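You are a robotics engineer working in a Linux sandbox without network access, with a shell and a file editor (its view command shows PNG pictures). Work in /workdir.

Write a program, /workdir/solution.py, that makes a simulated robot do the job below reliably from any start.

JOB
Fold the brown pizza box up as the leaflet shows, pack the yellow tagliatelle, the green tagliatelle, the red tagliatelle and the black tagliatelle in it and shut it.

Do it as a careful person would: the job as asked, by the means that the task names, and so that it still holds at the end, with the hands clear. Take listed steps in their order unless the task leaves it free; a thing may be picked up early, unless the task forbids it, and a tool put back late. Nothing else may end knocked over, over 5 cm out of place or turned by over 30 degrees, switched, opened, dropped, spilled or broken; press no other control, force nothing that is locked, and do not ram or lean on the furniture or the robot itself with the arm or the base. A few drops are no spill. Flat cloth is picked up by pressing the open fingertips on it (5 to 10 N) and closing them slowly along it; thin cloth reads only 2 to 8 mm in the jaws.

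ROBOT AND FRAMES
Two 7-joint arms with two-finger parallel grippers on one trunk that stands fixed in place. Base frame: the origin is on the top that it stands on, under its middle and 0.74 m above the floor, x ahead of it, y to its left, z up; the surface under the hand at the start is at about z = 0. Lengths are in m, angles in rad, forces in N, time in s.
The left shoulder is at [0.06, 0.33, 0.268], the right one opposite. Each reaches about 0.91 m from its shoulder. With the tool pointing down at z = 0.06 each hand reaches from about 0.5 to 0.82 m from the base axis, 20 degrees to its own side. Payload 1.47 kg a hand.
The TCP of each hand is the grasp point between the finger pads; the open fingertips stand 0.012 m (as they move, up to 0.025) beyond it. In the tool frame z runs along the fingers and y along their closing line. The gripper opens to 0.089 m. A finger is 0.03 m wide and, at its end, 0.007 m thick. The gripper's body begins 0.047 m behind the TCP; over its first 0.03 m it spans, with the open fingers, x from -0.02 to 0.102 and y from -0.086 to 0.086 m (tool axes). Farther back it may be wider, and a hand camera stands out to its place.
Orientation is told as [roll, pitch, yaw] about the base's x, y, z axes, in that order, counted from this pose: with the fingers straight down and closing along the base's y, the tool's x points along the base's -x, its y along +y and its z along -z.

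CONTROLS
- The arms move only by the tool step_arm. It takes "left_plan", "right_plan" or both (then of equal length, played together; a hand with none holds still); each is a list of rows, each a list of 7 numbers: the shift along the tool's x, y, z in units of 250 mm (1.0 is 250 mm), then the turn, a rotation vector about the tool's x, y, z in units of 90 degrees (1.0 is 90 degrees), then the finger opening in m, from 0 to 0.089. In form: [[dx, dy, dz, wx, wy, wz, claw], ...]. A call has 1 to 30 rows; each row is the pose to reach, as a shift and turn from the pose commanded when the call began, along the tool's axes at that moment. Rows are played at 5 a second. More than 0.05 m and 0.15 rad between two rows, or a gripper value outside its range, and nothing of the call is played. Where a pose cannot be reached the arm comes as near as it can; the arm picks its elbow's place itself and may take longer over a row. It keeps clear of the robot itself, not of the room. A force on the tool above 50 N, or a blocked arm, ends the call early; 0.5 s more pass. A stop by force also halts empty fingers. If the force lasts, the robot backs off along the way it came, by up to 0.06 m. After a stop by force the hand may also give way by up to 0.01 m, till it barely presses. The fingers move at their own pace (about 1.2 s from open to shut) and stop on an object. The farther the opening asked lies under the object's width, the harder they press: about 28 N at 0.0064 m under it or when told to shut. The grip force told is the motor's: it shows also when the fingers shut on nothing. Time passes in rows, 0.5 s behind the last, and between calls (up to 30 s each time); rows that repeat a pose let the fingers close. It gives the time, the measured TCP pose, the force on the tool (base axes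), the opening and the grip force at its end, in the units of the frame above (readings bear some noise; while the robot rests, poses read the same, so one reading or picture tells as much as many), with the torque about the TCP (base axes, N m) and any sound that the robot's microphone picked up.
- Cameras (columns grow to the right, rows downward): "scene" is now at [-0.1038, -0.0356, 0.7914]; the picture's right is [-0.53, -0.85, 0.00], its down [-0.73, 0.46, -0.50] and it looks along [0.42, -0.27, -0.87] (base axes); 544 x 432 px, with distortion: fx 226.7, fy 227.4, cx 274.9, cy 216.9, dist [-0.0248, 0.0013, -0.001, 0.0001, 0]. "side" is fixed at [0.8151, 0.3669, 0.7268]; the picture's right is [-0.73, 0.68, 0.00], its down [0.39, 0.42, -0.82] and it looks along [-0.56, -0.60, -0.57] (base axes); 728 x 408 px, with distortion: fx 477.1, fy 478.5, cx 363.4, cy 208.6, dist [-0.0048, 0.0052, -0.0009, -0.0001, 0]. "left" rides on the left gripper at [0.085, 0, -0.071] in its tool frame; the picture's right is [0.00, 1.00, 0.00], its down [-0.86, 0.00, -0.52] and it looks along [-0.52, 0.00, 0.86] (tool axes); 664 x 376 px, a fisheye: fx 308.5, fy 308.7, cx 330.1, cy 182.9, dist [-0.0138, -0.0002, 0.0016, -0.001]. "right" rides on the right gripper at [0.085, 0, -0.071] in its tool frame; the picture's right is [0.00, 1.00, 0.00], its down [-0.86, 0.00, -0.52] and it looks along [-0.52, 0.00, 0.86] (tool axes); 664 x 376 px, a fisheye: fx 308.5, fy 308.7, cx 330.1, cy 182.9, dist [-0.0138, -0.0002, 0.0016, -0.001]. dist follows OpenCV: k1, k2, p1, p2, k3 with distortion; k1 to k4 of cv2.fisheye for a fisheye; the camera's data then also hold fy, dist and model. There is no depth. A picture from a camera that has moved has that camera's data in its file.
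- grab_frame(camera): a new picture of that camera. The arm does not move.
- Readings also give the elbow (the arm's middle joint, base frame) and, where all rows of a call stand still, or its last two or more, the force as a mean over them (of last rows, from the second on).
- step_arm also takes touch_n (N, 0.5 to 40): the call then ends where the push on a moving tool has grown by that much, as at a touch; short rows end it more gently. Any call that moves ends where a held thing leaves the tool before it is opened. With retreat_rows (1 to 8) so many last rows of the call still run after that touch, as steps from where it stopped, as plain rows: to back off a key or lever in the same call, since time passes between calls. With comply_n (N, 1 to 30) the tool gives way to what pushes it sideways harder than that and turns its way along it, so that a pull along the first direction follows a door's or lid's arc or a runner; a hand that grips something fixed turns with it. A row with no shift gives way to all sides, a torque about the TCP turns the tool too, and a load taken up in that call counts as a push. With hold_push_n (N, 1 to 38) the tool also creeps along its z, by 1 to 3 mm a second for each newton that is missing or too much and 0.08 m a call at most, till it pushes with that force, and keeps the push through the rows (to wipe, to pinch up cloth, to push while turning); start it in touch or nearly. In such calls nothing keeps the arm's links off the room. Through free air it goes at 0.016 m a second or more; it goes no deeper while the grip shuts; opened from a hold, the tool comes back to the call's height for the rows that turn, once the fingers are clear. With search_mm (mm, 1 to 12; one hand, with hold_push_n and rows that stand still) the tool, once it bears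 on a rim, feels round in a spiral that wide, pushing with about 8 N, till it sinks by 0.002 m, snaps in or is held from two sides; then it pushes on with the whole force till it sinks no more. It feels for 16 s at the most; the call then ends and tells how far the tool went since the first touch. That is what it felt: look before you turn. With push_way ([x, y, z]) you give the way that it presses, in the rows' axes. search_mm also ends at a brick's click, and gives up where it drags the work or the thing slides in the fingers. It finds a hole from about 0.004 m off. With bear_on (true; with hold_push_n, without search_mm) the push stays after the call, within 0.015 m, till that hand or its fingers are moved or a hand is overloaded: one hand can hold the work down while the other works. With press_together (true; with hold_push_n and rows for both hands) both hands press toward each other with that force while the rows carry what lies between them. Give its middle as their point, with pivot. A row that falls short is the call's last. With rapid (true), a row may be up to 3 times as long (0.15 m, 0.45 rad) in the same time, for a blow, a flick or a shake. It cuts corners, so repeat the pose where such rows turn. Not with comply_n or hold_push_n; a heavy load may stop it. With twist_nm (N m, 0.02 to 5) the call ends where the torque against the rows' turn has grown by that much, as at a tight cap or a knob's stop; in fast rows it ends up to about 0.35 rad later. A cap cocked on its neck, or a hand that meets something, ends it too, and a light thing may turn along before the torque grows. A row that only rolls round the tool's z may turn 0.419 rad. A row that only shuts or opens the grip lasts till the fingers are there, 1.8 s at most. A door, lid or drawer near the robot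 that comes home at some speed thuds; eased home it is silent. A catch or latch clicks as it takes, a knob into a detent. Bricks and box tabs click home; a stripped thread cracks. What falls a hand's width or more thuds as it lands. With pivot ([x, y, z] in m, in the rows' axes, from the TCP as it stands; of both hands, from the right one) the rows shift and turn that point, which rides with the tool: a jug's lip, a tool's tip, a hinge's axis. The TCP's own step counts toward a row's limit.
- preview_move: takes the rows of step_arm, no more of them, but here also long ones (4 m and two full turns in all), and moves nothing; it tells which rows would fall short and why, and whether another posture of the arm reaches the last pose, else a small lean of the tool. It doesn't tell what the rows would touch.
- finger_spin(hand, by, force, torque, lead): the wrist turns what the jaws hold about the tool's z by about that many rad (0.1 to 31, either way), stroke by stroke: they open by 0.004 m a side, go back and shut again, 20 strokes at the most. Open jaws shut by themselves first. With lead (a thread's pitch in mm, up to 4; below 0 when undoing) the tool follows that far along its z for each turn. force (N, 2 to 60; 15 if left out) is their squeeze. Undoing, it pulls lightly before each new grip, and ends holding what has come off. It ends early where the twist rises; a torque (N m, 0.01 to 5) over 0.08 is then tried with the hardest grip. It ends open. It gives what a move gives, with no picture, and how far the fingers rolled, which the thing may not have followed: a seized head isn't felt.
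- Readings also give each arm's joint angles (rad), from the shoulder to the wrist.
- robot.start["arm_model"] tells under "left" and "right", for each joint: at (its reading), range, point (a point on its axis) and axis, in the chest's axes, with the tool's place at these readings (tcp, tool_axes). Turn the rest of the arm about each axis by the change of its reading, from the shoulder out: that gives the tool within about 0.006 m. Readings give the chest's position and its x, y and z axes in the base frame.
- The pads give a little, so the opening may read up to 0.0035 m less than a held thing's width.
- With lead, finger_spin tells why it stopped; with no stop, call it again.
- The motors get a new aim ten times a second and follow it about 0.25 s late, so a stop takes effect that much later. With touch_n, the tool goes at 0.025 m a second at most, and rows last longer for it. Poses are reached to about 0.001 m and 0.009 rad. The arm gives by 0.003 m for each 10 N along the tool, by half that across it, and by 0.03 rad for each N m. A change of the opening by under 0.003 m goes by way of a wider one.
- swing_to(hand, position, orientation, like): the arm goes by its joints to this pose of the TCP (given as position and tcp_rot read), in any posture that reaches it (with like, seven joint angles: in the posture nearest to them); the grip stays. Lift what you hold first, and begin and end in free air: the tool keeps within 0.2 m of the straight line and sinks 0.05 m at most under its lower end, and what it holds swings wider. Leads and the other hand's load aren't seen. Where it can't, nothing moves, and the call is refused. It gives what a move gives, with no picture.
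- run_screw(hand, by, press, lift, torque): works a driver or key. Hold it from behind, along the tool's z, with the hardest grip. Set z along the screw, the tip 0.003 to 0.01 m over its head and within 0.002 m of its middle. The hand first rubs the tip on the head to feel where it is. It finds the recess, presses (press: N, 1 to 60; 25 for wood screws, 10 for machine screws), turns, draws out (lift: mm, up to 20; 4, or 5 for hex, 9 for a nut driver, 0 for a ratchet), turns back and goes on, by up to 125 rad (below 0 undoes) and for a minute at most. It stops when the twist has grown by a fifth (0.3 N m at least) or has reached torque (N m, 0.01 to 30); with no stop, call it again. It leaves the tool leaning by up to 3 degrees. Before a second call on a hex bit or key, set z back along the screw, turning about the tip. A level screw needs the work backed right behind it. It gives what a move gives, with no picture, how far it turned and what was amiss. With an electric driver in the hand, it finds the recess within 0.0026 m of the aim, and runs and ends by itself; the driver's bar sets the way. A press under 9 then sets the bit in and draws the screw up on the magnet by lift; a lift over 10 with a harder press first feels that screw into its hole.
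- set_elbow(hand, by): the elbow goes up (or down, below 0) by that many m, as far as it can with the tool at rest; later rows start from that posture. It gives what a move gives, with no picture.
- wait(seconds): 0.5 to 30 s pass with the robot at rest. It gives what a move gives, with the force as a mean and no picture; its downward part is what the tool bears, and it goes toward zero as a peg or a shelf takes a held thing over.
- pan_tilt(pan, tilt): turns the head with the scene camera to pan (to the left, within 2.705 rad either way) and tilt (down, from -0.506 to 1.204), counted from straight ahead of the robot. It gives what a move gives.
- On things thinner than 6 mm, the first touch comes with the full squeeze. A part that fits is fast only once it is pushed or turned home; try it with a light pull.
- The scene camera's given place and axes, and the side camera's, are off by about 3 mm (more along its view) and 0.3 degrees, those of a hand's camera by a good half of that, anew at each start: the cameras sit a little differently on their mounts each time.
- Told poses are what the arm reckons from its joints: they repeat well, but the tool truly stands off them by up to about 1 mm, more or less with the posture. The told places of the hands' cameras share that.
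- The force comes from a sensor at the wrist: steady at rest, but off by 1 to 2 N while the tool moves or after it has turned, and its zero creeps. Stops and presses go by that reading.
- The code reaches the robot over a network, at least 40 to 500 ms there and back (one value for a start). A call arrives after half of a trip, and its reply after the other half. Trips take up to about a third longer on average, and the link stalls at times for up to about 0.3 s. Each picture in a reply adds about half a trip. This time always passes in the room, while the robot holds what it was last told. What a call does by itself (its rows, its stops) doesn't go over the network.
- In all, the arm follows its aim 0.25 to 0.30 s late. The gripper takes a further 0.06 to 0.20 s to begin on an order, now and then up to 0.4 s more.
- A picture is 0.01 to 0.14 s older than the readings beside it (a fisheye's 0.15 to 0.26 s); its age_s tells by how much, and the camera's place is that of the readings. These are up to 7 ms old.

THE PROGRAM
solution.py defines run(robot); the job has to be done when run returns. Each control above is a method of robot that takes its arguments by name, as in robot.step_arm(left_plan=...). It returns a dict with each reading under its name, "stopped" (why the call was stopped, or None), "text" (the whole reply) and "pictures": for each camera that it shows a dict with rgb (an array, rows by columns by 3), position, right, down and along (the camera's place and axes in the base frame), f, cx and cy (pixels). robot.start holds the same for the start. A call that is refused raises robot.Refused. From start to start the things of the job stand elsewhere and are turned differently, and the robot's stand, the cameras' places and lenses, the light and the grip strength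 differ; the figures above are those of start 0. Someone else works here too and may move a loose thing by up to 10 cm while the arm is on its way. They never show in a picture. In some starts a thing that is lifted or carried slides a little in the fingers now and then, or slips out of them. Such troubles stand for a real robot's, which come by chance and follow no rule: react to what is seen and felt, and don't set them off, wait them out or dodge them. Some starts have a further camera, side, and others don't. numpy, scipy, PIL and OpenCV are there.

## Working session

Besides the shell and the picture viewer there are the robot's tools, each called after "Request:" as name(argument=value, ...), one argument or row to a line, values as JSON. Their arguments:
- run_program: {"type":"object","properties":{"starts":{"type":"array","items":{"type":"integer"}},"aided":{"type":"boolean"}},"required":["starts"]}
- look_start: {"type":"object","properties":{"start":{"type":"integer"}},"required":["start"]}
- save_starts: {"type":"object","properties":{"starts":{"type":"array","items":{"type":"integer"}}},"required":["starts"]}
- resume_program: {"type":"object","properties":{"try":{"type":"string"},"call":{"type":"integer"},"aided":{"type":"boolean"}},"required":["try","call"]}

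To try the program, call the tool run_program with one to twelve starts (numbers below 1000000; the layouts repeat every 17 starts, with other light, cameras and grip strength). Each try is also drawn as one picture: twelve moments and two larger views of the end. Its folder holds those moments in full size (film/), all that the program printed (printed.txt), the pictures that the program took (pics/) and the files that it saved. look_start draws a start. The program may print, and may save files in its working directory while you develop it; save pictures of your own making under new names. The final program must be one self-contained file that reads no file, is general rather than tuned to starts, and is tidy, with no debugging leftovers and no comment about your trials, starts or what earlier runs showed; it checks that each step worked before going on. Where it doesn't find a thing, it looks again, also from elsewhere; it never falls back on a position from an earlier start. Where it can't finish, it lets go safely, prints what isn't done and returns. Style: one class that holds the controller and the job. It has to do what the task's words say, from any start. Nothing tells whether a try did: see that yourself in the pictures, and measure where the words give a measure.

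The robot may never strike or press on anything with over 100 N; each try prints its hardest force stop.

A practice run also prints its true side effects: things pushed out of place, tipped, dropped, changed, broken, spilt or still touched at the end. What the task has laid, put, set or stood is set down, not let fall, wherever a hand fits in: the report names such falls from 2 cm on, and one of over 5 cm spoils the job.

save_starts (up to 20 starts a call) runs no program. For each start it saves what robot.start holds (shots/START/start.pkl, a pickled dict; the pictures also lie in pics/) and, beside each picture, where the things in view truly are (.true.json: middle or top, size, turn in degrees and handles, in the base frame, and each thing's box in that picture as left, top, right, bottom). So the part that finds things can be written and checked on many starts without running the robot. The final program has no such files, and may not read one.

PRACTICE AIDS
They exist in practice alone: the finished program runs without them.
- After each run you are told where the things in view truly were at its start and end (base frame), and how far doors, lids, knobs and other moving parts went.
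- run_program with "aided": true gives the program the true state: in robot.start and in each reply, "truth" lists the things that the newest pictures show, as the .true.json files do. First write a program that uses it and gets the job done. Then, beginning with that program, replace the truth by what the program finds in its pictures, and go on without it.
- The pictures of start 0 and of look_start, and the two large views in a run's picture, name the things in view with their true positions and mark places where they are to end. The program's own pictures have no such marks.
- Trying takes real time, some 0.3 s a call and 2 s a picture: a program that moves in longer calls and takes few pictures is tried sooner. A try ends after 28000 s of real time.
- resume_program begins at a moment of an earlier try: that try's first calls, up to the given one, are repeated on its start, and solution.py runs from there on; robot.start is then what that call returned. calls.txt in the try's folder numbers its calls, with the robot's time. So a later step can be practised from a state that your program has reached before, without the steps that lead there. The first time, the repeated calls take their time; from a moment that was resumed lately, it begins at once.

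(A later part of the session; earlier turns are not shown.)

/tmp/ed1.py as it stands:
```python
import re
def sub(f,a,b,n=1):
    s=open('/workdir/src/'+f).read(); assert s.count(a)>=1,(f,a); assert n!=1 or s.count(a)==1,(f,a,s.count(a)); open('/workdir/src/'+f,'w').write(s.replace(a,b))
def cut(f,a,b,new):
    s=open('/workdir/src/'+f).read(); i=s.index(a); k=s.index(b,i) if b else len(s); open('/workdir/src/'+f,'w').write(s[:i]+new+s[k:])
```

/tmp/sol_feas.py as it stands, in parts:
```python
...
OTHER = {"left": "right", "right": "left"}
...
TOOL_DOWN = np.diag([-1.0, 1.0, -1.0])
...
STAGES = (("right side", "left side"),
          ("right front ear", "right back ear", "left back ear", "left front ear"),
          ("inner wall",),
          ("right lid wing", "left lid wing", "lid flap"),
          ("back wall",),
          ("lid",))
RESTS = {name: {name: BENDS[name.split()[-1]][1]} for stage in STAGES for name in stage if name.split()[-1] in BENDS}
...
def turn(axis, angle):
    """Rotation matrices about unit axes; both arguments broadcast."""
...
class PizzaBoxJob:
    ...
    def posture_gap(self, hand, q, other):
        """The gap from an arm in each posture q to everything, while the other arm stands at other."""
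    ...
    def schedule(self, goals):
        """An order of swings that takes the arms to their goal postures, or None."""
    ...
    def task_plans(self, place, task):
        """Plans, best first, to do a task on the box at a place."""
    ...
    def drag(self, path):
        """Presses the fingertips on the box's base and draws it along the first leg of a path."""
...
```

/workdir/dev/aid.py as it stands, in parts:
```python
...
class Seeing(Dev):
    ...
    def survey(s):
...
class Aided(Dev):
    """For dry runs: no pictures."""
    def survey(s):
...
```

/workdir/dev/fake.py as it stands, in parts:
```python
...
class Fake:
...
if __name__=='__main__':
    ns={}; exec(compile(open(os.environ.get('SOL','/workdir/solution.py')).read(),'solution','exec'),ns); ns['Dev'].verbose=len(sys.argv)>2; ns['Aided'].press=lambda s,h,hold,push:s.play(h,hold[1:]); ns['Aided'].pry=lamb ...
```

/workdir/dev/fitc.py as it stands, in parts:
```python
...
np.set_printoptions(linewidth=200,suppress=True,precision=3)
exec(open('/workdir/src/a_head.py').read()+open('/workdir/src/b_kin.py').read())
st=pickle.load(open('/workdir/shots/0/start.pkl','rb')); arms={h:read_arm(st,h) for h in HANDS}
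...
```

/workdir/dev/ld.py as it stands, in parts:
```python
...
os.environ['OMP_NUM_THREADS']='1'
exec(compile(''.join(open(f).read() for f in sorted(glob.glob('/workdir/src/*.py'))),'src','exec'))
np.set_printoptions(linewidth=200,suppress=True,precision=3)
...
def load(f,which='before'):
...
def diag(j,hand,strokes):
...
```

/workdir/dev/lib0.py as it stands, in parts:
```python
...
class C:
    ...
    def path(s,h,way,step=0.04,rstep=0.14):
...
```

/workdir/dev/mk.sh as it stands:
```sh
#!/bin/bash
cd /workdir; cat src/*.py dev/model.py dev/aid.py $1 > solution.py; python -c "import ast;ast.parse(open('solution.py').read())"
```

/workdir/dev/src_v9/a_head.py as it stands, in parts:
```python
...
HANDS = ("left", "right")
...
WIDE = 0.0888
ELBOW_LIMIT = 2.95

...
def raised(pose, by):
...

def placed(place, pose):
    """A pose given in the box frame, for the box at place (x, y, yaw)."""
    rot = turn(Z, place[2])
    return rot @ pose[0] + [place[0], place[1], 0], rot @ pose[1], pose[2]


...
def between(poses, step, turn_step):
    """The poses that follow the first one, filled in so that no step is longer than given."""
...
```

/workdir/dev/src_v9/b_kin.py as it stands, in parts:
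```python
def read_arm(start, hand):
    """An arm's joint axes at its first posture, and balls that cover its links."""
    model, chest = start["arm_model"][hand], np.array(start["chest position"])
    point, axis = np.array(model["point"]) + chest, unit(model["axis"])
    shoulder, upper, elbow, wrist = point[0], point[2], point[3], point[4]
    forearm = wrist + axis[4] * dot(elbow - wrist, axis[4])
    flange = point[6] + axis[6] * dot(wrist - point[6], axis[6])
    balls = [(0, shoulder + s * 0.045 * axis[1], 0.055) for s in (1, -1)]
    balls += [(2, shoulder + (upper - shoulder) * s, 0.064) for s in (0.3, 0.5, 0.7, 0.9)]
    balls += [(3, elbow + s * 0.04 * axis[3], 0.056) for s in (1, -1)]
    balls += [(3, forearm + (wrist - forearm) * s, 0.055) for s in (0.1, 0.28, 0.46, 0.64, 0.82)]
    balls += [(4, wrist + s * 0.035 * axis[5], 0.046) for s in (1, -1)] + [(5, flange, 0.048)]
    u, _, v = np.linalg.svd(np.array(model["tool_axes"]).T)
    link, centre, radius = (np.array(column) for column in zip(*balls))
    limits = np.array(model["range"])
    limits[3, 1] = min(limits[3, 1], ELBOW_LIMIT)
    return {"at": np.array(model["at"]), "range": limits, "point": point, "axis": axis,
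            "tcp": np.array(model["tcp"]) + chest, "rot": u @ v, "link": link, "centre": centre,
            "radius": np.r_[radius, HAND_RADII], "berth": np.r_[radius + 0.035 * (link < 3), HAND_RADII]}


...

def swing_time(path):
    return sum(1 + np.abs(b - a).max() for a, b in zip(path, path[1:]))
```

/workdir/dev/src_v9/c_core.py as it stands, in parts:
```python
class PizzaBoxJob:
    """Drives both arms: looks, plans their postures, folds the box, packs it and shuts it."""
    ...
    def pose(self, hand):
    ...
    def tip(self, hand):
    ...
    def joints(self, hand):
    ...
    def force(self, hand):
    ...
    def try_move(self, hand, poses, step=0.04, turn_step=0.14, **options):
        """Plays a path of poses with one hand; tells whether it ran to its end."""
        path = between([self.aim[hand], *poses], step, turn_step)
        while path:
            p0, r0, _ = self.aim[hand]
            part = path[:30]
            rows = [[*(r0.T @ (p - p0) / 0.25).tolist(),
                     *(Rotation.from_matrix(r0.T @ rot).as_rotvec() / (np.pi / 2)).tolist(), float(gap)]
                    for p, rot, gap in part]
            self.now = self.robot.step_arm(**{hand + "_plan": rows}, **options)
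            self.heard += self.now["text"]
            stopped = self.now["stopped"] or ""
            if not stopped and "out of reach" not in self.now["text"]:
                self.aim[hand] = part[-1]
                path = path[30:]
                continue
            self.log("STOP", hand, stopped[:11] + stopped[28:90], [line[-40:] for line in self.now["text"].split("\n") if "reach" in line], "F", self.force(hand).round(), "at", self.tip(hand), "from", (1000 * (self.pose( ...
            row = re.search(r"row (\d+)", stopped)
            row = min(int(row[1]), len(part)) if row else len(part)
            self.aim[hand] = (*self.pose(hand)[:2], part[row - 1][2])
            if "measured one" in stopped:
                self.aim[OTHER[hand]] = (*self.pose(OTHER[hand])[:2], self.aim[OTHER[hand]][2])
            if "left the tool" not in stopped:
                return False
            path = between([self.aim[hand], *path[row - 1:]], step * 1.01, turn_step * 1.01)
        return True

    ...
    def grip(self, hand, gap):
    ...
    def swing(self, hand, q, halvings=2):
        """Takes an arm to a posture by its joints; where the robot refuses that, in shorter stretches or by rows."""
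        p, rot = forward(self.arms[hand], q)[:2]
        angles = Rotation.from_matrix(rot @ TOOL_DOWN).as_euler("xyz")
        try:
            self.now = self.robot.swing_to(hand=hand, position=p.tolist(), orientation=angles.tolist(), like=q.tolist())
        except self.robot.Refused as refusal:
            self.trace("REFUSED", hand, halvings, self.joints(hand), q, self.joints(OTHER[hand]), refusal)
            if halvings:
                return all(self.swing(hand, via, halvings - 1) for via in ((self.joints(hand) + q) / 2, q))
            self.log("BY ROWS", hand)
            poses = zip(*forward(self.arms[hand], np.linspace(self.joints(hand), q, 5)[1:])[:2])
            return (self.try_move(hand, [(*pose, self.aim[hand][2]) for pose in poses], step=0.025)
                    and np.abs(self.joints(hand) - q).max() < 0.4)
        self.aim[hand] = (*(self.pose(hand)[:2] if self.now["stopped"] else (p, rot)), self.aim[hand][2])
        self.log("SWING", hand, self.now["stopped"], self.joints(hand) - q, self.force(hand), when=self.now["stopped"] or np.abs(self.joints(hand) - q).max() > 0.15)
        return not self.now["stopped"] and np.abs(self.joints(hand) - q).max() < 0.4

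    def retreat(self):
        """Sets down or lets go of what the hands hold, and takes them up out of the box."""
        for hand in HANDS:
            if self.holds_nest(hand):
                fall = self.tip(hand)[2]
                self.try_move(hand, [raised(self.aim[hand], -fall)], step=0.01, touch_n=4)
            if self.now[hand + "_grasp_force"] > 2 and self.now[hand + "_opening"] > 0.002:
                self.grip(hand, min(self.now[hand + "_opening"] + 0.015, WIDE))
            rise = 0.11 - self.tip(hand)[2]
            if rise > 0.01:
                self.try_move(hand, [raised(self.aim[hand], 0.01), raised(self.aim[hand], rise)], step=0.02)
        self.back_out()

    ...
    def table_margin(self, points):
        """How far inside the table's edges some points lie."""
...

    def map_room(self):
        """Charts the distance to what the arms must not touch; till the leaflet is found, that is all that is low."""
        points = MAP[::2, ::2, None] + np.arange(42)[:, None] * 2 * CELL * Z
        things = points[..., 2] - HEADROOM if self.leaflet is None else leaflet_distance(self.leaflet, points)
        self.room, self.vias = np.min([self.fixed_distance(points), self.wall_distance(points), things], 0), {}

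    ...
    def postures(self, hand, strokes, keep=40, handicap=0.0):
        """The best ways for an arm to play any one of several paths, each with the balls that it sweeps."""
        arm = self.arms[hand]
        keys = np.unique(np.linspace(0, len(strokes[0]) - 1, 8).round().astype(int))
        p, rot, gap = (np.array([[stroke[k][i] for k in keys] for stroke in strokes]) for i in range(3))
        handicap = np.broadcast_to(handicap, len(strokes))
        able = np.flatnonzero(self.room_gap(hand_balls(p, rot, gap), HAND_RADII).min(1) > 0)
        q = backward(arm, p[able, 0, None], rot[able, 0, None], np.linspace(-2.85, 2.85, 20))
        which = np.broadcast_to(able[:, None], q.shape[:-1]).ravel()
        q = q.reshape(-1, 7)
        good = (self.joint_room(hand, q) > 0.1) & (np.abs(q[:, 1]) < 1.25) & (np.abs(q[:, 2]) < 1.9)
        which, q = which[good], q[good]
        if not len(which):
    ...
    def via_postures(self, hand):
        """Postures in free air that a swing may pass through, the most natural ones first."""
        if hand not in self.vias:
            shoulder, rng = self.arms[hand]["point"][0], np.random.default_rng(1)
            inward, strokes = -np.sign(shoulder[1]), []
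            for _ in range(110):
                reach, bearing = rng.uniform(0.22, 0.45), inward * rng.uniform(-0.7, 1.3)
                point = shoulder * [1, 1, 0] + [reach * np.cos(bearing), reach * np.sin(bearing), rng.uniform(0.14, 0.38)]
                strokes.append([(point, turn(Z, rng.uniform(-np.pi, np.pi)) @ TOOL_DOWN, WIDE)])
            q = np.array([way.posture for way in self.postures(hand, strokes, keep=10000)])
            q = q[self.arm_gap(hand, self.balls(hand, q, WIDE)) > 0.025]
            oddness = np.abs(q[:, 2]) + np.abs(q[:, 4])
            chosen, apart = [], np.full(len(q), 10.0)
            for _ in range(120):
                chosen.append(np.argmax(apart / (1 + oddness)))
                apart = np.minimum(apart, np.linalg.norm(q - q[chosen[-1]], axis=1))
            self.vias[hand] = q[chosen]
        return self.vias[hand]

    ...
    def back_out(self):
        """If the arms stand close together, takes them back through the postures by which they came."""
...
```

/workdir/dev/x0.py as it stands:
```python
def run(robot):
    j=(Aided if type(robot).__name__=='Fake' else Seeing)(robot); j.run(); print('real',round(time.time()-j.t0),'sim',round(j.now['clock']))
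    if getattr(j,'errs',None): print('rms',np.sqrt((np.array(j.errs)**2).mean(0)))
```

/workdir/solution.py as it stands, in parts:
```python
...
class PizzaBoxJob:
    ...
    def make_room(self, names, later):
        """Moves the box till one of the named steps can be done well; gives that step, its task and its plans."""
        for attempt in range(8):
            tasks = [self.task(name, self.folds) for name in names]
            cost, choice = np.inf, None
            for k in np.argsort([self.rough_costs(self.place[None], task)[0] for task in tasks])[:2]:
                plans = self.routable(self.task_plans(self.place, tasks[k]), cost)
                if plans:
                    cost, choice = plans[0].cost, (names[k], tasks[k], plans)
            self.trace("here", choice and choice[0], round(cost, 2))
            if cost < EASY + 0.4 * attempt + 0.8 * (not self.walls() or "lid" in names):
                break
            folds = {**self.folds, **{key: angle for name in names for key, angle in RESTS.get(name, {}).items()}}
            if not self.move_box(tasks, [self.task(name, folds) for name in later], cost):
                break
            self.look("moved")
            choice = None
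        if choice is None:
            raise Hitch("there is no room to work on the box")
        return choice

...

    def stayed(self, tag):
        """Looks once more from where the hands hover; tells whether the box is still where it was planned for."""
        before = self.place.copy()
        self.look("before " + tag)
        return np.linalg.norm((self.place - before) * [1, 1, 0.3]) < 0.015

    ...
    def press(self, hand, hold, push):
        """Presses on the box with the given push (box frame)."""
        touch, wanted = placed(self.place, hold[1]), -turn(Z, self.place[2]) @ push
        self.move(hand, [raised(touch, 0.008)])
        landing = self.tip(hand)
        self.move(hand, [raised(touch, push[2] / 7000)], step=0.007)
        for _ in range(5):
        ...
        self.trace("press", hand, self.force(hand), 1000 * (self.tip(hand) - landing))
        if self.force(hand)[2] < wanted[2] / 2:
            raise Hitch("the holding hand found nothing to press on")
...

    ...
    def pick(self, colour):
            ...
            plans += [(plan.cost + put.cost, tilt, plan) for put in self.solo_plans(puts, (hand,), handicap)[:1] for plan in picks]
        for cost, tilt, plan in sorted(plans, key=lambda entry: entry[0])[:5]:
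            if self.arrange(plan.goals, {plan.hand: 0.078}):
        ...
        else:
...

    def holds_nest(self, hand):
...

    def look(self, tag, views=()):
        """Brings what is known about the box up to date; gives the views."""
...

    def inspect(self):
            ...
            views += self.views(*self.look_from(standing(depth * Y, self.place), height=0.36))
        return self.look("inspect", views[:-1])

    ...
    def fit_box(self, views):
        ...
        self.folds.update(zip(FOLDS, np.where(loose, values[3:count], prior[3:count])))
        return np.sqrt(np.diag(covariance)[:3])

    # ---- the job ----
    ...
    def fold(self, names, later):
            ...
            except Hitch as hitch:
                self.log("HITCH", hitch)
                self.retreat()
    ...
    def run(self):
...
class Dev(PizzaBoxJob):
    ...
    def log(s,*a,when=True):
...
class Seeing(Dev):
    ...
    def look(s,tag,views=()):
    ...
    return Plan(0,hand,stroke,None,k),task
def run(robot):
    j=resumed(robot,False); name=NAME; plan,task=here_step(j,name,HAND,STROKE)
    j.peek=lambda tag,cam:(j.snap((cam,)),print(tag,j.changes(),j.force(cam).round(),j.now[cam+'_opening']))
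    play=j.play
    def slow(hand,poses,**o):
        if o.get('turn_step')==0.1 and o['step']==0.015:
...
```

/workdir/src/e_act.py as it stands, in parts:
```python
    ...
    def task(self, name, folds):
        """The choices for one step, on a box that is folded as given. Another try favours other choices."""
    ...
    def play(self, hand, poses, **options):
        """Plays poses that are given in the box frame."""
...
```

```bash
cd /workdir && cat > /tmp/e.py <<'E'
exec(open('/tmp/ed1.py').read())
sub('a_head.py','ELBOW_LIMIT = 2.95','ELBOW_RANGE = (0.66, 2.95)')
sub('b_kin.py','    limits[3, 1] = min(limits[3, 1], ELBOW_LIMIT)','    limits[3] = np.clip(limits[3], *ELBOW_RANGE)')
sub('b_kin.py','''def swing_time(path):''','''def key_poses(path, count=9):
    """The numbers of some poses that stand for a path: its ends, and those farthest from the others."""
    points = np.array([np.r_[p, p - 0.25 * rot[:, 2], 0.1 * rot[:, 0]] for p, rot, _ in path])
    apart = np.linalg.norm(points[:, None] - points, axis=-1) + 1e-6 * (1 - np.eye(len(path)))
    keys = sorted({0, len(path) - 1})
    while len(keys) < min(count, len(path)):
        keys.append(apart[keys].min(0).argmax())
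    return sorted(keys)


def swing_time(path):''')
sub('c_core.py','''        keys = np.unique(np.linspace(0, len(strokes[0]) - 1, 8).round().astype(int))
''','''        keys = key_poses(strokes[0])
''')
sub('c_core.py','''            if "left the tool" not in stopped:
                return False
''','''            if not stopped and not close(self.aim[hand], part[-1]):
                self.shunned.append(self.joints(hand))
                return False
            if stopped and "left the tool" not in stopped:
                return False
''')
sub('c_core.py','path = between([self.aim[hand], *path[row - 1:]], step * 1.01, turn_step * 1.01)','path = between([self.aim[hand], *path[row - bool(stopped):]], step * 1.01, turn_step * 1.01)')
sub('a_head.py','''def placed(place, pose):''','''def close(pose, other):
    return np.linalg.norm(pose[0] - other[0]) < 0.008 and np.abs(pose[1] - other[1]).max() < 0.08


def placed(place, pose):''')
cut('c_core.py','    def retreat(self):','        self.back_out()','''    def retreat(self):
        """Sets down or lets go of what the hands hold, and takes them up; one that holds the box down goes last."""
        for hand in sorted(HANDS, key=lambda hand: self.force(hand)[2] - self.now[hand + "_opening"] * 1000):
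            if self.holds_nest(hand):
                fall = self.tip(hand)[2]
                self.try_move(hand, [raised(self.aim[hand], -fall)], step=0.01, touch_n=4)
            if self.now[hand + "_grasp_force"] > 2 and self.now[hand + "_opening"] > 0.0008:
                self.grip(hand, min(self.now[hand + "_opening"] + 0.02, WIDE))
            rise = 0.11 - self.tip(hand)[2]
            if rise > 0.01:
                self.try_move(hand, [raised(self.aim[hand], 0.01), raised(self.aim[hand], rise)], step=0.02)
''')
sub('c_core.py','self.force(hand)[2] - self.now[hand + "_opening"] * 1000','self.force(hand)[2]')
E
python /tmp/e.py
cat > dev/final.py <<'E'
"""Builds the clean solution.py."""
import re,glob,ast,sys
s=''.join(open(f).read() for f in sorted(glob.glob('/workdir/src/*.py')))
s=s.replace('self.log("HITCH", hitch)','print(f"Looking again, as {hitch}.")')
s=''.join(l for l in s.splitlines(True) if not re.match(r'\s*self\.(log|trace|peek)\(',l))
for a,b in [('self.look("inspect", ','self.look('),('def look(self, tag, ','def look(self, '),('def stayed(self, tag)','def stayed(self)'),
            ('self.look("before " + tag)','self.look()'),('        return np.sqrt(np.diag(covariance)[:3])\n',''),(' as refusal:',':'),
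            ('for cost, tilt, plan in sorted','for _, tilt, plan in sorted')]:
    assert a in s,a; s=s.replace(a,b)
s=re.sub(r'self\.look\("\w+"\)','self.look()',s); s=re.sub(r'self\.stayed\(("\w+"|name)\)','self.stayed()',s)
s+='\n\ndef run(robot):\n    PizzaBoxJob(robot).run()\n'
ast.parse(s); open(sys.argv[1] if sys.argv[1:] else '/workdir/solution.py','w').write(s); print(len(s.splitlines()),'lines')
E
python dev/final.py; python -m pyflakes solution.py 2>&1 | head; cat dev/dry.sh dev/fake.py dev/feas.py; cat /tmp/lay.py
```

```text
2024 lines
python3.13: No module named pyflakes
#!/bin/bash
# dry runs of the given layouts, summarised
mkdir -p /tmp/dry; cd /tmp/dry
echo "$@" | tr ' ' '\n' | OMP_NUM_THREADS=1 xargs -P 2 -I{} sh -c 'python /workdir/dev/fake.py {} v > {}.txt 2>&1'
for n in "$@"; do echo "$n: drags $(grep -c ' drag ' $n.txt) slides $(grep -c ' slide ' $n.txt) noroute $(grep -c 'NO ROUTE' $n.txt) hitch $(grep -c HITCH $n.txt) | $(grep STEP $n.txt | sed -E 's/.*STEP [a-z ]+ ([0-9.]+) .*/\1/' | tr '\n' ' ')| $(tail -2 $n.txt | tr '\n' ' ' | sed 's/The box is folded, packed and shut./OK/' | cut -c1-150)"; done
import os,sys,pickle,json,glob,time
import numpy as np
class Fake:
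    class Refused(Exception): pass
    def __init__(s,n,ns):
        s.ns=ns; s.start=pickle.load(open('/workdir/shots/%d/start.pkl'%n,'rb')); tr={}
        for f in glob.glob('/workdir/shots/%d/pics/*.true.json'%n):
            for t in json.load(open(f))['things']: tr[t['name']]=t
        s.start['truth']=list(tr.values()); s.state=dict(s.start); s.state['truth']=[]; s.arms={h:ns['read_arm'](s.start,h) for h in('left','right')}
    def set(s,h,q):
        p,R=s.ns['forward'](s.arms[h],q)[:2]; s.state[h+'_joint angles']=list(q); s.state[h+'_position']=list(p)
        s.state[h+'_tcp_rot']=list(s.ns['Rotation'].from_matrix(R@s.ns['TOOL_DOWN']).as_euler('xyz'))
    def swing_to(s,hand,position,orientation,like):
        s.state['clock']+=0.9+np.abs(np.array(like)-s.state[hand+'_joint angles']).max()/0.88; s.set(hand,np.array(like)); return dict(s.state)
    def step_arm(s,left_plan=None,right_plan=None,**kw):
        Rot=s.ns['Rotation']
        for h,rows in(('left',left_plan),('right',right_plan)):
            if rows is None: continue
            q=np.array(s.state[h+'_joint angles']); p,R=s.ns['forward'](s.arms[h],q)[:2]
            for r in rows: q=s.ns['follow'](s.arms[h],q,p+R@np.array(r[:3])*0.25,R@Rot.from_rotvec(np.array(r[3:6])*np.pi/2).as_matrix())
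            g=rows[-1][6]; s.set(h,q); s.state[h+'_opening']=0.054 if g==0.049 else max(g,0.001); s.state[h+'_grasp_force']=10*(g==0.049); s.state['text']='click'; s.state['clock']+=0.6+0.2*len(rows); s.state[h+'_contact_force']=[0,0,25]
        return dict(s.state)
    def wait(s,seconds):
        s.state["clock"]+=seconds; return dict(s.state)
    def grab_frame(s,camera): return {'truth':[]}
if __name__=='__main__':
    ns={}; exec(compile(open(os.environ.get('SOL','/workdir/solution.py')).read(),'solution','exec'),ns); ns['Dev'].verbose=len(sys.argv)>2; ns['Aided'].press=lambda s,h,hold,push:s.play(h,hold[1:]); ns['Aided'].pry=lambda s,n,h,o,l:(s.play(h,s.edge_stroke(*o,[(l,0.01),(l/2,l)])),0)[1]; ns['run'](Fake(int(sys.argv[1]),ns))
"""python dev/feas.py layout: exact plan costs of each step over many places."""
import os,sys,pickle,time
sys.path.insert(0,'/workdir/dev'); from fake import Fake
ns={}; exec(compile(open('/tmp/sol_feas.py').read(),'solution','exec'),ns); globals().update({k:v for k,v in ns.items() if not k.startswith('__')})
n=int(sys.argv[1]); j=Aided(Fake(n,ns)); j.survey(); out={}
for stage in STAGES:
    if stage==('lid',): j.done=list(NEST_SPOTS)
    for name in stage:
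        if name in('left back ear','right front ear','left lid wing'): continue
        t0=time.time(); task=j.task(name,j.folds)
        places,hits=j.chart(18,0.01); places=places.reshape(-1,3); hits=hits.ravel()
        ok=np.flatnonzero(hits<4); ok=np.random.default_rng(0).permutation(ok)[:6000]
        rough=j.rough_costs(places[ok],task); score=rough+0.3*hits[ok]; res=[]
        for it in range(110):
            k=score.argmin()
            if not np.isfinite(score[k]): break
            pl=j.task_plans(places[ok[k]],task)
            res.append((*places[ok[k]],hits[ok[k]],rough[k],pl[0].cost if pl else np.inf,pl[0].hand=='left' if pl else 0))
            apart=places[ok]-places[ok[k]]; apart=np.hypot(np.linalg.norm(apart[:,:2],axis=1),0.2*wrap(apart[:,2]))
            score+=1.0*np.exp(-(apart/0.06)**2); score[k]=np.inf
        out[name]=np.array(res); print(name,len(ok),round(time.time()-t0),flush=True); pickle.dump(out,open('/tmp/feas%d.pkl'%n,'wb'))
    for name in stage: j.folds.update(RESTS[name])
    if stage==STAGES[0]:
        for e in STAGES[1]: j.folds[e]=EAR_SPLAY[1]
import sys
exec(open('/workdir/dev/ld.py').read())
import json
def draw(n,ax=None):
    tr={}
    for f in glob.glob('/workdir/shots/%d/pics/*.true.json'%n):
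        for t in json.load(open(f))['things']: tr[t['name']]=t
    im=np.full((420,620,3),255,np.uint8); S=400
    def px(p): return np.round(np.c_[310-S*np.atleast_2d(p)[:,1],320-S*np.atleast_2d(p)[:,0]]).astype(np.int32)
    y=tr['leaflet']['yaw']
    tb=np.array([0.168,-0.037,np.radians(45.6),0.345,0.6] if y>-60 else [0.29,0.17 if tr['leaflet']['centre'][1]>0.1 else -0.13,0,0.35,0.6])
    def rect(c,yaw,h): return np.array([[sx*h[0],sy*h[1],0] for sx,sy in((1,1),(1,-1),(-1,-1),(-1,1))])@turn(Z,yaw).T+[c[0],c[1],0]
    cv2.polylines(im,[px(rect(tb,tb[2],tb[3:]))],True,(0,150,0),1)
    for k,t in tr.items():
        if k in('leaflet','pasta board','crumb tray') or 'tagliatelle' in k: cv2.polylines(im,[px(rect(t['centre'],np.radians(t['yaw']),np.array(t['size'])/2))],True,(0,0,0),1)
    b=tr['brown pizza box']
    for o in outlines((*b['centre'][:2],np.radians(b['yaw'])),{}).values(): cv2.polylines(im,[px(o)],True,(30,90,200),1)
    for c,r in(((0,0),0.055),((0.06,0.33),0.07),((0.06,-0.33),0.07)): cv2.circle(im,tuple(px(np.array(c))[0].tolist()),int(r*S),(200,0,0),1)
    cv2.putText(im,str(n),(5,20),0,0.7,(0,0,255),2); return im
ims=[draw(int(a)) for a in sys.argv[1:]]
while len(ims)%3: ims.append(ims[0]*0)
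cv2.imwrite('/workdir/pics/m.png',np.vstack([np.hstack(ims[i:i+3]) for i in range(0,len(ims),3)]))
```

```bash
cd /workdir && dev/mk.sh dev/x0.py && cp solution.py /tmp/sol_dev.py && (SOL=/tmp/sol_dev.py timeout 500 dev/dry.sh 14 6 > /tmp/dry_out.txt 2>&1 &) ; python /tmp/lay.py 3 4 0; cat > /tmp/fa.py <<'E'
import pickle,numpy as np
np.set_printoptions(linewidth=200,suppress=True,precision=2)
d=pickle.load(open('/tmp/feas3.pkl','rb'))
for k,r in d.items():
    r=r[np.argsort(r[:,5]+0.3*r[:,3])]; print(k,(r[:,5]<3).sum(),(r[:,5]<5).sum(),len(r))
    print('   '+' | '.join('%.2f %.2f %4.0f h%.1f c%.1f %s'%(x,y,(np.degrees(w)+180)%360-180,h,c,'L' if l else 'R') for x,y,w,h,ro,c,l in r[:8]))
E
python /tmp/fa.py
```

```text
right side 83 104 110
   -0.30 0.05 -144 h1.3 c1.0 R | -0.24 -0.01 -124 h1.0 c1.1 R | -0.24 -0.01 -144 h1.3 c1.0 R | -0.30 0.05 -124 h1.4 c1.1 R | -0.24 0.07 -144 h0.5 c1.4 R | -0.28 0.03  -44 h1.0 c1.3 R | -0.24 0.07 -104 h1.2 c1.3 R | -0.28 0.05 -164 h1.5 c1.2 R
left side 77 103 110
   -0.24 -0.01  -24 h0.9 c1.2 L | -0.24 -0.01  -44 h1.1 c1.2 L | -0.30 0.05  -84 h2.1 c1.1 L | -0.30 0.05 -104 h2.2 c1.2 L | -0.26 0.09 -104 h1.7 c1.4 L | -0.30 0.05 -124 h1.4 c1.5 L | -0.16 -0.09   56 h1.5 c1.5 R | -0.24 -0.01 -104 h1.7 c1.4 L
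right back ear 81 105 110
   -0.26 0.09 -144 h0.5 c1.0 R | -0.22 0.15  176 h0.8 c1.1 R | -0.30 0.05 -144 h0.9 c1.0 R | -0.26 0.03 -124 h0.8 c1.1 R | -0.24 0.09 -164 h0.7 c1.1 R | -0.22 -0.01 -164 h1.3 c1.0 R | -0.20 0.13  176 h0.8 c1.2 R | -0.22 0.03  176 h1.5 c1.0 R
left front ear 70 97 110
   -0.22 0.01   -4 h0.5 c1.0 R | -0.24 -0.01   -4 h0.7 c1.0 R | -0.26 0.03 -124 h0.8 c1.0 L | -0.28 0.07  -24 h0.9 c1.0 R | -0.22 0.11  -24 h0.3 c1.3 R | -0.24 -0.01  -24 h0.7 c1.2 R | -0.18 0.01 -104 h1.0 c1.1 L | -0.30 0.05 -144 h0.9 c1.1 L
inner wall 25 51 110
   -0.22 0.03  -24 h0.4 c1.5 R | -0.26 0.09  -24 h0.6 c1.6 R | -0.24 -0.01   -4 h0.7 c1.6 R | -0.22 -0.03   -4 h0.6 c1.7 R | -0.30 0.15  -44 h0.3 c1.9 R | -0.24 -0.01  -24 h0.7 c1.9 R | -0.30 0.05  -24 h1.0 c1.8 R | -0.28 0.07  -24 h0.8 c1.9 R
right lid wing 36 75 110
   -0.36 0.11 -124 h0.2 c1.6 R | -0.18 0.19  156 h0.6 c1.5 L | 0.00 -0.01   76 h0.9 c1.5 L | -0.08 0.19  156 h0.1 c1.8 L | 0.00 0.01   96 h1.2 c1.5 L | -0.26 0.19  176 h0.7 c1.7 L | -0.24 -0.01  -24 h0.1 c1.9 R | -0.12 -0.13   56 h0.8 c1.7 L
lid flap 67 86 110
   -0.10 0.21  136 h0.2 c1.0 R | -0.16 0.29  136 h0.1 c1.0 R | -0.16 0.25  156 h0.2 c1.0 R | -0.08 0.19  156 h0.1 c1.1 R | -0.10 0.23  116 h0.1 c1.1 R | -0.16 0.27  176 h0.0 c1.2 R | -0.16 0.31  136 h0.2 c1.1 R | -0.06 0.17  136 h0.2 c1.3 R
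back wall 86 101 110
   0.42 -0.23   76 h0.4 c0.8 L | 0.40 -0.23   76 h0.4 c0.9 L | -0.26 0.01  136 h1.5 c1.0 R | -0.26 0.01  116 h1.5 c1.0 R | -0.30 0.05  156 h1.5 c1.0 R | -0.22 -0.03  116 h1.5 c1.1 R | -0.32 0.07  136 h1.5 c1.1 R | -0.24 0.11  116 h1.0 c1.3 R
lid 24 51 110
   -0.28 0.03  176 h1.3 c1.7 R | -0.30 0.05  176 h1.3 c1.9 R | -0.30 0.05  156 h1.3 c1.8 R | -0.24 -0.01  156 h1.3 c1.8 R | -0.22 -0.03  176 h1.3 c1.9 R | -0.22 0.03  176 h1.0 c2.2 R | -0.08 -0.17  -84 h0.3 c2.6 L | -0.22 -0.03 -164 h0.9 c2.4 R
```

View /workdir/pics/m.png

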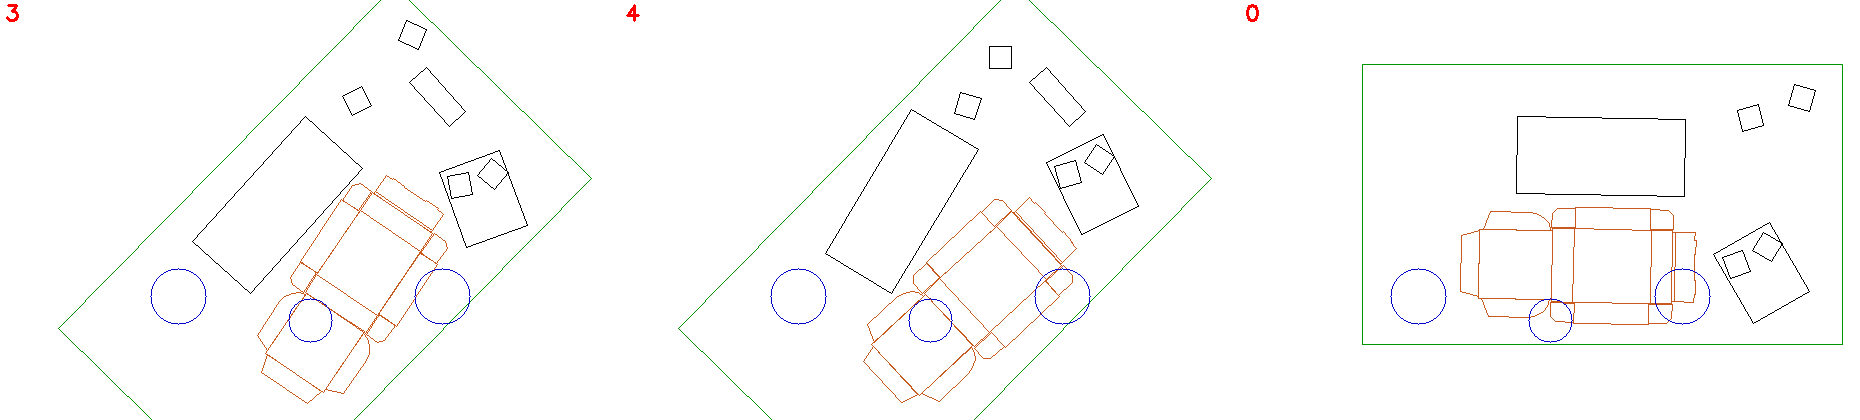

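```bash
cd /workdir && sleep 100; cat /tmp/dry_out.txt; cat > /tmp/t.py <<'E'
import os,sys,pickle,time
sys.path.insert(0,'/workdir/dev'); from fake import Fake
os.system('cd /workdir; cat src/*.py dev/model.py dev/aid.py > /tmp/sol_t.py')
ns={}; exec(compile(open('/tmp/sol_t.py').read(),'solution','exec'),ns); globals().update({k:v for k,v in ns.items() if not k.startswith('__')})
j=Aided(Fake(3,ns)); j.survey(); j.verbose=True
print(j.place,j.joints('left'),j.joints('right'))
for name,place in (('left side',(-0.16,-0.09,j.place[2])),('left side',(-0.16,-0.05,j.place[2])),('inner wall',(-0.22,0.03,-0.42))):
    if name=='inner wall':
        for s in STAGES[0]+STAGES[1]: j.folds.update(RESTS[s])
    t=j.task(name,j.folds); j.place=np.array(place)
    for p in j.task_plans(j.place,t)[:3]:
        t0=time.time(); s=j.schedule(p.goals); print(name,round(p.cost,2),p.hand,p.goals['left'].round(1),p.goals['right'].round(1),s and len(s),round(time.time()-t0,1))
E
OMP_NUM_THREADS=1 python /tmp/t.py
```

```text
14: drags 1 slides 4 noroute 0 hitch 7 | 2.11 2.31 2.29 2.65 3.29 4.39 2.82 4.06 3.76 3.38 4.39 4.33 4.4 | Not finished: could not fold the inner wall. real 65 sim 458 
6: drags 0 slides 4 noroute 9 hitch 7 | 2.33 1.93 1.69 1.91 1.69 3.08 2.65 3.89 3.75 3.05 4.03 3.89 3.77 | Not finished: could not fold the inner wall. real 115 sim 460 
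[ 0.144 -0.146  0.971] [ 0.567  0.127  0.344  1.571 -0.044  1.45  -2.229] [-0.972 -0.372  0.316  2.066  0.115  1.433  2.449]
left side 1.45 right [ 2.  -0.1  0.3  2.5 -0.3  0.9 -2. ] [ 2.7 -0.1  0.   2.5  0.   0.7 -1.4] 6 2.4
left side 1.6 right [ 1.2 -0.2  1.2  2.5 -0.1  0.9 -1.1] [ 2.7 -0.1  0.   2.5  0.   0.7 -1.4] 7 2.9
left side 1.63 right [ 2.  -0.3  0.4  2.7 -0.5  0.6 -1.6] [-2.7 -0.2 -0.8  2.5 -0.2  0.7  1.9] None 4.3
left side 1.53 right [ 1.6 -0.3  0.8  2.6 -0.1  0.8 -2.2] [ 2.4 -0.2  0.3  2.6  0.1  0.7  1.7] None 5.2
left side 1.64 right [ 2.8 -0.2 -0.4  2.6 -0.5  0.9 -2. ] [ 2.4 -0.2  0.3  2.6  0.1  0.7  1.7] 7 4.3
left side 1.83 right [ 1.6 -0.3  0.8  2.6 -0.1  0.8 -2.2] [-2.3 -0.6 -1.3  2.5 -0.7  0.9  2.2] 5 0.3
inner wall 1.54 right [ 2.4 -0.2  0.1  2.6  0.   0.7 -1.1] [ 1.  -1.1  1.5  2.4  1.1  1.3  2.2] None 5.3
inner wall 1.56 right [ 2.3 -0.2  0.1  2.7  0.   0.7 -2.2] [ 1.  -1.1  1.5  2.4  1.1  1.3  2.2] None 5.5
inner wall 1.79 right [ 1.5 -0.4  0.9  2.7  0.4  0.8 -1.6] [ 1.  -1.1  1.5  2.4  1.1  1.3  2.2] None 5.7
```

```bash
cd /workdir && sed -i 's/max(g,0.001)/max(g,0.003)/' dev/fake.py && cat > /tmp/e.py <<'E'
exec(open('/tmp/ed1.py').read())
cut('c_core.py','            shoulder, rng = self.arms[hand]["point"][0], np.random.default_rng(1)','            q = np.array([way.posture for way','''            foot, rng = self.arms[hand]["point"][0] * [1, 1, 0], np.random.default_rng(1)
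            ahead = rng.uniform((0.22, -0.7, 0.14), (0.45, 1.3, 0.38), (110, 3))
            behind = rng.uniform((0.15, 1.0, 0.14), (0.45, 3.0, 0.45), (110 * (self.table[2] > 0.3), 3))
            reach, bearing, height = np.vstack([ahead, behind]).T
            points = foot + reach[:, None] * (turn(Z, -np.sign(foot[1]) * bearing) @ X) + height[:, None] * Z
            strokes = [[(point, turn(Z, rng.uniform(-np.pi, np.pi)) @ TOOL_DOWN, WIDE)] for point in points]
''')
sub('c_core.py','for _ in range(120):','for _ in range(len(strokes)):')
sub('c_core.py','(110 * (self.table[2] > 0.3), 3))','(110 * self.table_behind(), 3))')
sub('c_core.py','''    def map_room(self):''','''    def table_behind(self):
        """Tells whether the table goes on behind the robot."""
        return bool(self.table_margin(-0.2 * X) > 0)

    def map_room(self):''')
E
python /tmp/e.py; OMP_NUM_THREADS=1 python /tmp/t.py
```

```text
[ 0.144 -0.146  0.971] [ 0.567  0.127  0.344  1.571 -0.044  1.45  -2.229] [-0.972 -0.372  0.316  2.066  0.115  1.433  2.449]
left side 1.45 right [ 2.  -0.1  0.3  2.5 -0.3  0.9 -2. ] [ 2.7 -0.1  0.   2.5  0.   0.7 -1.4] 7 0.4
left side 1.6 right [ 1.2 -0.2  1.2  2.5 -0.1  0.9 -1.1] [ 2.7 -0.1  0.   2.5  0.   0.7 -1.4] 7 0.3
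left side 1.63 right [ 2.  -0.3  0.4  2.7 -0.5  0.6 -1.6] [-2.7 -0.2 -0.8  2.5 -0.2  0.7  1.9] 6 0.3
left side 1.53 right [ 1.6 -0.3  0.8  2.6 -0.1  0.8 -2.2] [ 2.4 -0.2  0.3  2.6  0.1  0.7  1.7] 6 0.3
left side 1.64 right [ 2.8 -0.2 -0.4  2.6 -0.5  0.9 -2. ] [ 2.4 -0.2  0.3  2.6  0.1  0.7  1.7] 6 0.3
left side 1.83 right [ 1.6 -0.3  0.8  2.6 -0.1  0.8 -2.2] [-2.3 -0.6 -1.3  2.5 -0.7  0.9  2.2] 5 0.3
inner wall 1.54 right [ 2.4 -0.2  0.1  2.6  0.   0.7 -1.1] [ 1.  -1.1  1.5  2.4  1.1  1.3  2.2] 6 0.5
inner wall 1.56 right [ 2.3 -0.2  0.1  2.7  0.   0.7 -2.2] [ 1.  -1.1  1.5  2.4  1.1  1.3  2.2] 6 0.5
inner wall 1.79 right [ 1.5 -0.4  0.9  2.7  0.4  0.8 -1.6] [ 1.  -1.1  1.5  2.4  1.1  1.3  2.2] 6 0.5
```

```bash
cd /workdir && dev/mk.sh dev/x0.py && cp solution.py /tmp/sol_dev.py && SOL=/tmp/sol_dev.py timeout 560 dev/dry.sh 3 4; grep -v candidate /tmp/dry/3.txt | cut -c1-130 | head -70
```

```text
0    here None inf
2    drag 0.54 left [ 0.12  -0.13  55.613]
8    here None inf
11    drag 1.09 left [ 0.08  -0.13  55.613]
17    here None inf
18 NO ROUTE
18 NO ROUTE
18 NO ROUTE
18 NO ROUTE
18 NO ROUTE
18 NO ROUTE
18 HITCH there is no room to work on the box
28    lookout [ 0.212 -0.22   0.   ] left 0 0.26
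28    here None inf
28 NO ROUTE
28 NO ROUTE
28 NO ROUTE
28 NO ROUTE
28 NO ROUTE
28 NO ROUTE
28 HITCH there is no room to work on the box
28    lookout [ 0.212 -0.22   0.   ] left 0 0.1
28    here None inf
28 NO ROUTE
28 NO ROUTE
28 NO ROUTE
28 NO ROUTE
28 NO ROUTE
28 NO ROUTE
28 HITCH there is no room to work on the box
28    lookout [ 0.212 -0.22   0.   ] left 0 0.1
28    here None inf
28 NO ROUTE
28 NO ROUTE
28 NO ROUTE
28 NO ROUTE
28 NO ROUTE
28 NO ROUTE
28 HITCH there is no room to work on the box
28    lookout [ 0.212 -0.22   0.   ] left 0 0.1
28    here None inf
28 NO ROUTE
28 NO ROUTE
28 NO ROUTE
28 NO ROUTE
28 NO ROUTE
28 NO ROUTE
28 HITCH there is no room to work on the box
28    lookout [ 0.212 -0.22   0.   ] left 0 0.1
28    here None inf
28 NO ROUTE
28 NO ROUTE
28 NO ROUTE
28 NO ROUTE
28 NO ROUTE
28 NO ROUTE
28 HITCH there is no room to work on the box
28    lookout [ 0.212 -0.22   0.   ] left 0 0.1
28    here None inf
28 NO ROUTE
28 NO ROUTE
28 NO ROUTE
28 NO ROUTE
28 NO ROUTE
28 NO ROUTE
28 HITCH there is no room to work on the box
28    lookout [ 0.212 -0.22   0.   ] left 0 0.1
28    here None inf
28 NO ROUTE
28 NO ROUTE
```

```bash
cd /workdir; pgrep -af fake.py; pkill -f fake.py; head -40 /tmp/dry/3.txt | cut -c1-130; echo; grep -v candidate /tmp/dry/4.txt | cut -c1-130 | head -40
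```

```text
0    here None inf
0    candidate [-0.16  -0.09  55.613] [  inf 0.466] 5.47713264757852 1.450502329529219
0    candidate [-0.1   -0.15  55.613] [  inf 0.746] 5.837518014719873 3.454823797742448
0    candidate [-0.16  -0.07  55.613] [  inf 0.506] 5.722552534916875 1.6795418654472942
0    candidate [ 0.14  -0.15  55.613] [2.047   inf] 4.860448015252568 None
0    candidate [-0.14  -0.11  55.613] [  inf 0.979] 5.272069555655333 1.856081083566136
0    candidate [-0.08   0.03  55.613] [  inf 1.206] 6.228076671876866 3.9538856581925863
0    candidate [ 0.14  -0.15  55.613] [2.047   inf] 4.860448015252568 4.330433572362312
0    candidate [-0.18  -0.07  55.613] [  inf 0.453] 5.852260146785161 1.5162480216197018
2    drag 0.54 left [ 0.12  -0.13  55.613]
8    here None inf
8    candidate [-0.16  -0.09  55.613] [  inf 0.466] 5.310999497859276 1.4344733614213498
8    candidate [-0.1   -0.15  55.613] [  inf 0.746] 5.669851577570817 3.3858774281402444
8    candidate [-0.18  -0.07  55.613] [  inf 0.453] 5.684593709636106 1.5002190535118325
8    candidate [-0.14  -0.11  55.613] [  inf 0.979] 5.105936405936089 1.787134713963933
8    candidate [ 0.14  -0.15  55.613] [2.047   inf] 5.020448015252568 4.2442491944827685
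8    candidate [-0.08   0.03  55.613] [  inf 1.206] 6.061943522157622 3.9378566900847174
8    candidate [ 0.08  -0.09  55.613] [  inf 2.004] 5.384390255917012 5.250021146433769
8    candidate [-0.16  -0.07  55.613] [  inf 0.506] 5.55641938519763 1.663512897339425
11    drag 1.09 left [ 0.08  -0.13  55.613]
17    here None inf
17    candidate [-0.16  -0.09  55.613] [  inf 0.466] 5.137997557322764 1.416805151336957
17    candidate [-0.1   -0.15  55.613] [  inf 0.746] 5.49034866676605 3.1815593245798492
17    candidate [-0.18  -0.07  55.613] [  inf 0.453] 5.505090798831339 1.48930984489588
17    candidate [-0.14  -0.11  55.613] [  inf 0.979] 4.932934465399578 1.7356433331141423
17    candidate [-0.08   0.03  55.613] [  inf 1.206] 5.88894158162111 3.880272331442071
17    candidate [ 0.08  -0.09  55.613] [  inf 2.004] 5.204887345112245 5.290192842729749
17    candidate [ 0.14  -0.15  55.613] [2.047   inf] 5.180448015252568 4.1160714030079975
17    candidate [-0.16  -0.07  55.613] [  inf 0.506] 5.383417444661119 1.6526036887234723
18 NO ROUTE
18 NO ROUTE
18    candidate [-0.16  -0.09  55.613] [  inf 0.466] 5.254037557323093 1.416805151336957
18    candidate [ 0.14  -0.13  55.613] [2.145 2.477] 4.2269431412377205 5.272979867291499
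18    candidate [-0.1    0.03  55.613] [  inf 0.685] 5.7187533413071066 2.5258856048992047
18    candidate [-0.16  -0.07  55.613] [  inf 0.506] 5.409397444661205 1.6526036887234723
18    candidate [-0.1   -0.15  55.613] [  inf 0.746] 5.654388666765978 3.1815593245798492
18    candidate [ 0.08  -0.09  55.613] [  inf 2.004] 4.609137521026608 5.290192842729749
18    candidate [-0.18  -0.07  55.613] [  inf 0.453] 5.58013962448645 1.48930984489588
18    candidate [ 0.14  -0.17  55.613] [1.763   inf] 4.965386584269195 4.75069688693446
18 NO ROUTE

0    here None inf
12    drag 2.2 left [ 0.04  -0.12  43.315]
19    here None inf
20 NO ROUTE
20 NO ROUTE
20 NO ROUTE
20 NO ROUTE
20 NO ROUTE
20 NO ROUTE
20 NO ROUTE
20 NO ROUTE
20 NO ROUTE
20 NO ROUTE
20 NO ROUTE
20 NO ROUTE
20 HITCH there is no room to work on the box
29    lookout [ 0.15  -0.236  0.   ] right 0 0.53
38    lookout [-0.097  0.026  0.   ] left 6 1.56
38    here None inf
39 NO ROUTE
39 NO ROUTE
39 NO ROUTE
39 NO ROUTE
39 NO ROUTE
39 NO ROUTE
39 NO ROUTE
39 NO ROUTE
39 NO ROUTE
39 NO ROUTE
39 NO ROUTE
39 NO ROUTE
39 HITCH there is no room to work on the box
40    lookout [ 0.15  -0.236  0.   ] right 0 0.03
40    lookout [-0.097  0.026  0.   ] left 6 1.34
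40    here None inf
41 NO ROUTE
41 NO ROUTE
41 NO ROUTE
41 NO ROUTE
41 NO ROUTE
```

```bash
cd /workdir && cat > /tmp/t.py <<'E'
import os,sys,pickle,time
sys.path.insert(0,'/workdir/dev'); from fake import Fake
os.system('cd /workdir; cat src/*.py dev/model.py dev/aid.py > /tmp/sol_t.py')
ns={}; exec(compile(open('/tmp/sol_t.py').read(),'solution','exec'),ns); globals().update({k:v for k,v in ns.items() if not k.startswith('__')})
Aided.press=lambda s,h,hold,push:s.play(h,hold[1:])
j=Aided(Fake(3,ns)); j.survey(); j.verbose=True
sp=j.solo_plans
def spy(strokes,*a):
    P=sp(strokes,*a)
    for p in P: print('   plan %.2f'%p.cost,p.hand,strokes[p.stroke][1][0].round(2),p.goals['left'].round(1),p.goals['right'].round(1),'gap',[round(float(j.posture_gap(h,p.goals[h],p.goals[OTHER[h]])),3) for h in HANDS],'now',[round(float(j.posture_gap(h,j.joints(h),j.joints(OTHER[h]))),3) for h in HANDS], j.schedule(p.goals) is not None)
    return P
j.solo_plans=spy
for goal in((0.12,-0.13),(0.08,-0.13),(-0.04,-0.11),(-0.16,-0.09)):
    print(j.drag(np.array([j.place,[*goal,j.place[2]]])),j.place)
E
OMP_NUM_THREADS=1 timeout 200 python /tmp/t.py
```

```text
   plan 0.54 left [ 0.14 -0.15  0.03] [ 0.7  0.3  0.7  2.1 -0.2  0.8 -1.6] [-1.  -0.4  0.3  2.1  0.1  1.4  2.4] gap [0.029, 0.029] now [0.071, 0.072] True
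   plan 0.82 left [ 0.14 -0.15  0.03] [ 1.3  0.2  0.1  2.2 -0.   0.8  1.3] [-1.  -0.4  0.3  2.1  0.1  1.4  2.4] gap [0.029, 0.029] now [0.071, 0.072] True
   plan 0.85 left [ 0.14 -0.15  0.03] [ 0.7  0.3  0.7  2.1 -0.2  0.8  0.4] [-1.  -0.4  0.3  2.1  0.1  1.4  2.4] gap [0.022, 0.022] now [0.071, 0.072] True
   plan 1.24 left [ 0.14 -0.15  0.03] [ 1.3  0.2  0.1  2.2 -0.   0.8 -0.8] [ 1.  -0.9  0.1  2.1  0.1  2.   1.3] gap [0.02, 0.021] now [0.071, 0.072] True
   plan 1.38 right [ 0.15 -0.14  0.03] [ 0.6  0.1  0.3  1.6 -0.   1.4 -2.2] [-0.  -1.   1.1  2.8  0.8  1.5  2.5] gap [0.055, 0.026] now [0.071, 0.072] True
2    drag 0.54 left [ 0.12  -0.13  55.613]
True [ 0.12  -0.13   0.971]
   plan 1.09 left [ 0.12 -0.13  0.03] [ 0.2  0.5  1.3  2.2 -0.6  0.9 -1.4] [-0.5 -0.5 -0.1  2.7 -0.1  0.9  1.9] gap [0.029, 0.029] now [0.038, 0.038] True
   plan 1.41 left [ 0.12 -0.13  0.03] [ 0.4  0.3  1.1  2.2 -0.4  0.8 -0.5] [ 1.5 -0.9 -0.   2.1 -0.   1.9  1.7] gap [0.031, 0.033] now [0.038, 0.038] True
   plan 1.74 left [ 0.07 -0.1   0.03] [ 0.4  1.   1.5  2.  -1.   1.6  0.1] [ 1.7 -0.1 -0.1  1.5 -0.   1.7 -0.8] gap [0.035, 0.035] now [0.038, 0.038] True
   plan 1.99 right [ 0.12 -0.12  0.03] [ 0.3 -0.5  0.   2.2  0.   1.4 -2.6] [ 0.1 -0.9  1.1  2.7  0.7  1.4  1.7] gap [0.054, 0.054] now [0.038, 0.038] True
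   plan 2.36 right [ 0.12 -0.12  0.03] [ 0.3 -0.5  0.   2.2  0.   1.4 -2.6] [ 2.4 -1.2 -1.2  2.7 -0.8  1.5 -1.1] gap [0.054, 0.054] now [0.038, 0.038] True
11    drag 1.09 left [ 0.08  -0.13  55.613]
True [ 0.08  -0.13   0.971]
   plan 3.44 right [ 0.03 -0.1   0.03] [ 0.3 -0.5  0.   2.2  0.   1.4 -2.6] [ 0.6 -0.8  1.   2.8 -2.4 -0.7  1. ] gap [0.054, 0.014] now [0.027, 0.027] False
   plan 3.47 right [ 0.03 -0.1   0.03] [ 0.3 -0.5  0.   2.2  0.   1.4 -2.6] [ 0.9 -0.5  0.8  2.7 -2.9 -0.6 -0.5] gap [0.054, 0.014] now [0.027, 0.027] False
   plan 3.81 right [ 0.03 -0.1   0.03] [ 0.3 -0.5  0.   2.2  0.   1.4 -2.6] [ 0.9 -0.5  0.9  2.7 -2.8 -0.6 -1.6] gap [0.054, 0.01] now [0.027, 0.027] False
18 NO ROUTE
18 NO ROUTE
18 NO ROUTE
False [ 0.08  -0.13   0.971]
   plan 3.45 right [ 0.03 -0.1   0.03] [ 0.3 -0.5  0.   2.2  0.   1.4 -2.6] [ 0.6 -0.8  1.   2.8 -2.4 -0.7  1. ] gap [0.054, 0.017] now [0.027, 0.027] False
   plan 3.47 right [ 0.03 -0.1   0.03] [ 0.3 -0.5  0.   2.2  0.   1.4 -2.6] [ 0.9 -0.5  0.8  2.7 -2.9 -0.6 -0.5] gap [0.054, 0.014] now [0.027, 0.027] False
   plan 3.81 right [ 0.03 -0.1   0.03] [ 0.3 -0.5  0.   2.2  0.   1.4 -2.6] [ 0.9 -0.5  0.9  2.7 -2.8 -0.6 -1.6] gap [0.054, 0.01] now [0.027, 0.027] False
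18 NO ROUTE
18 NO ROUTE
18 NO ROUTE
False [ 0.08  -0.13   0.971]
```

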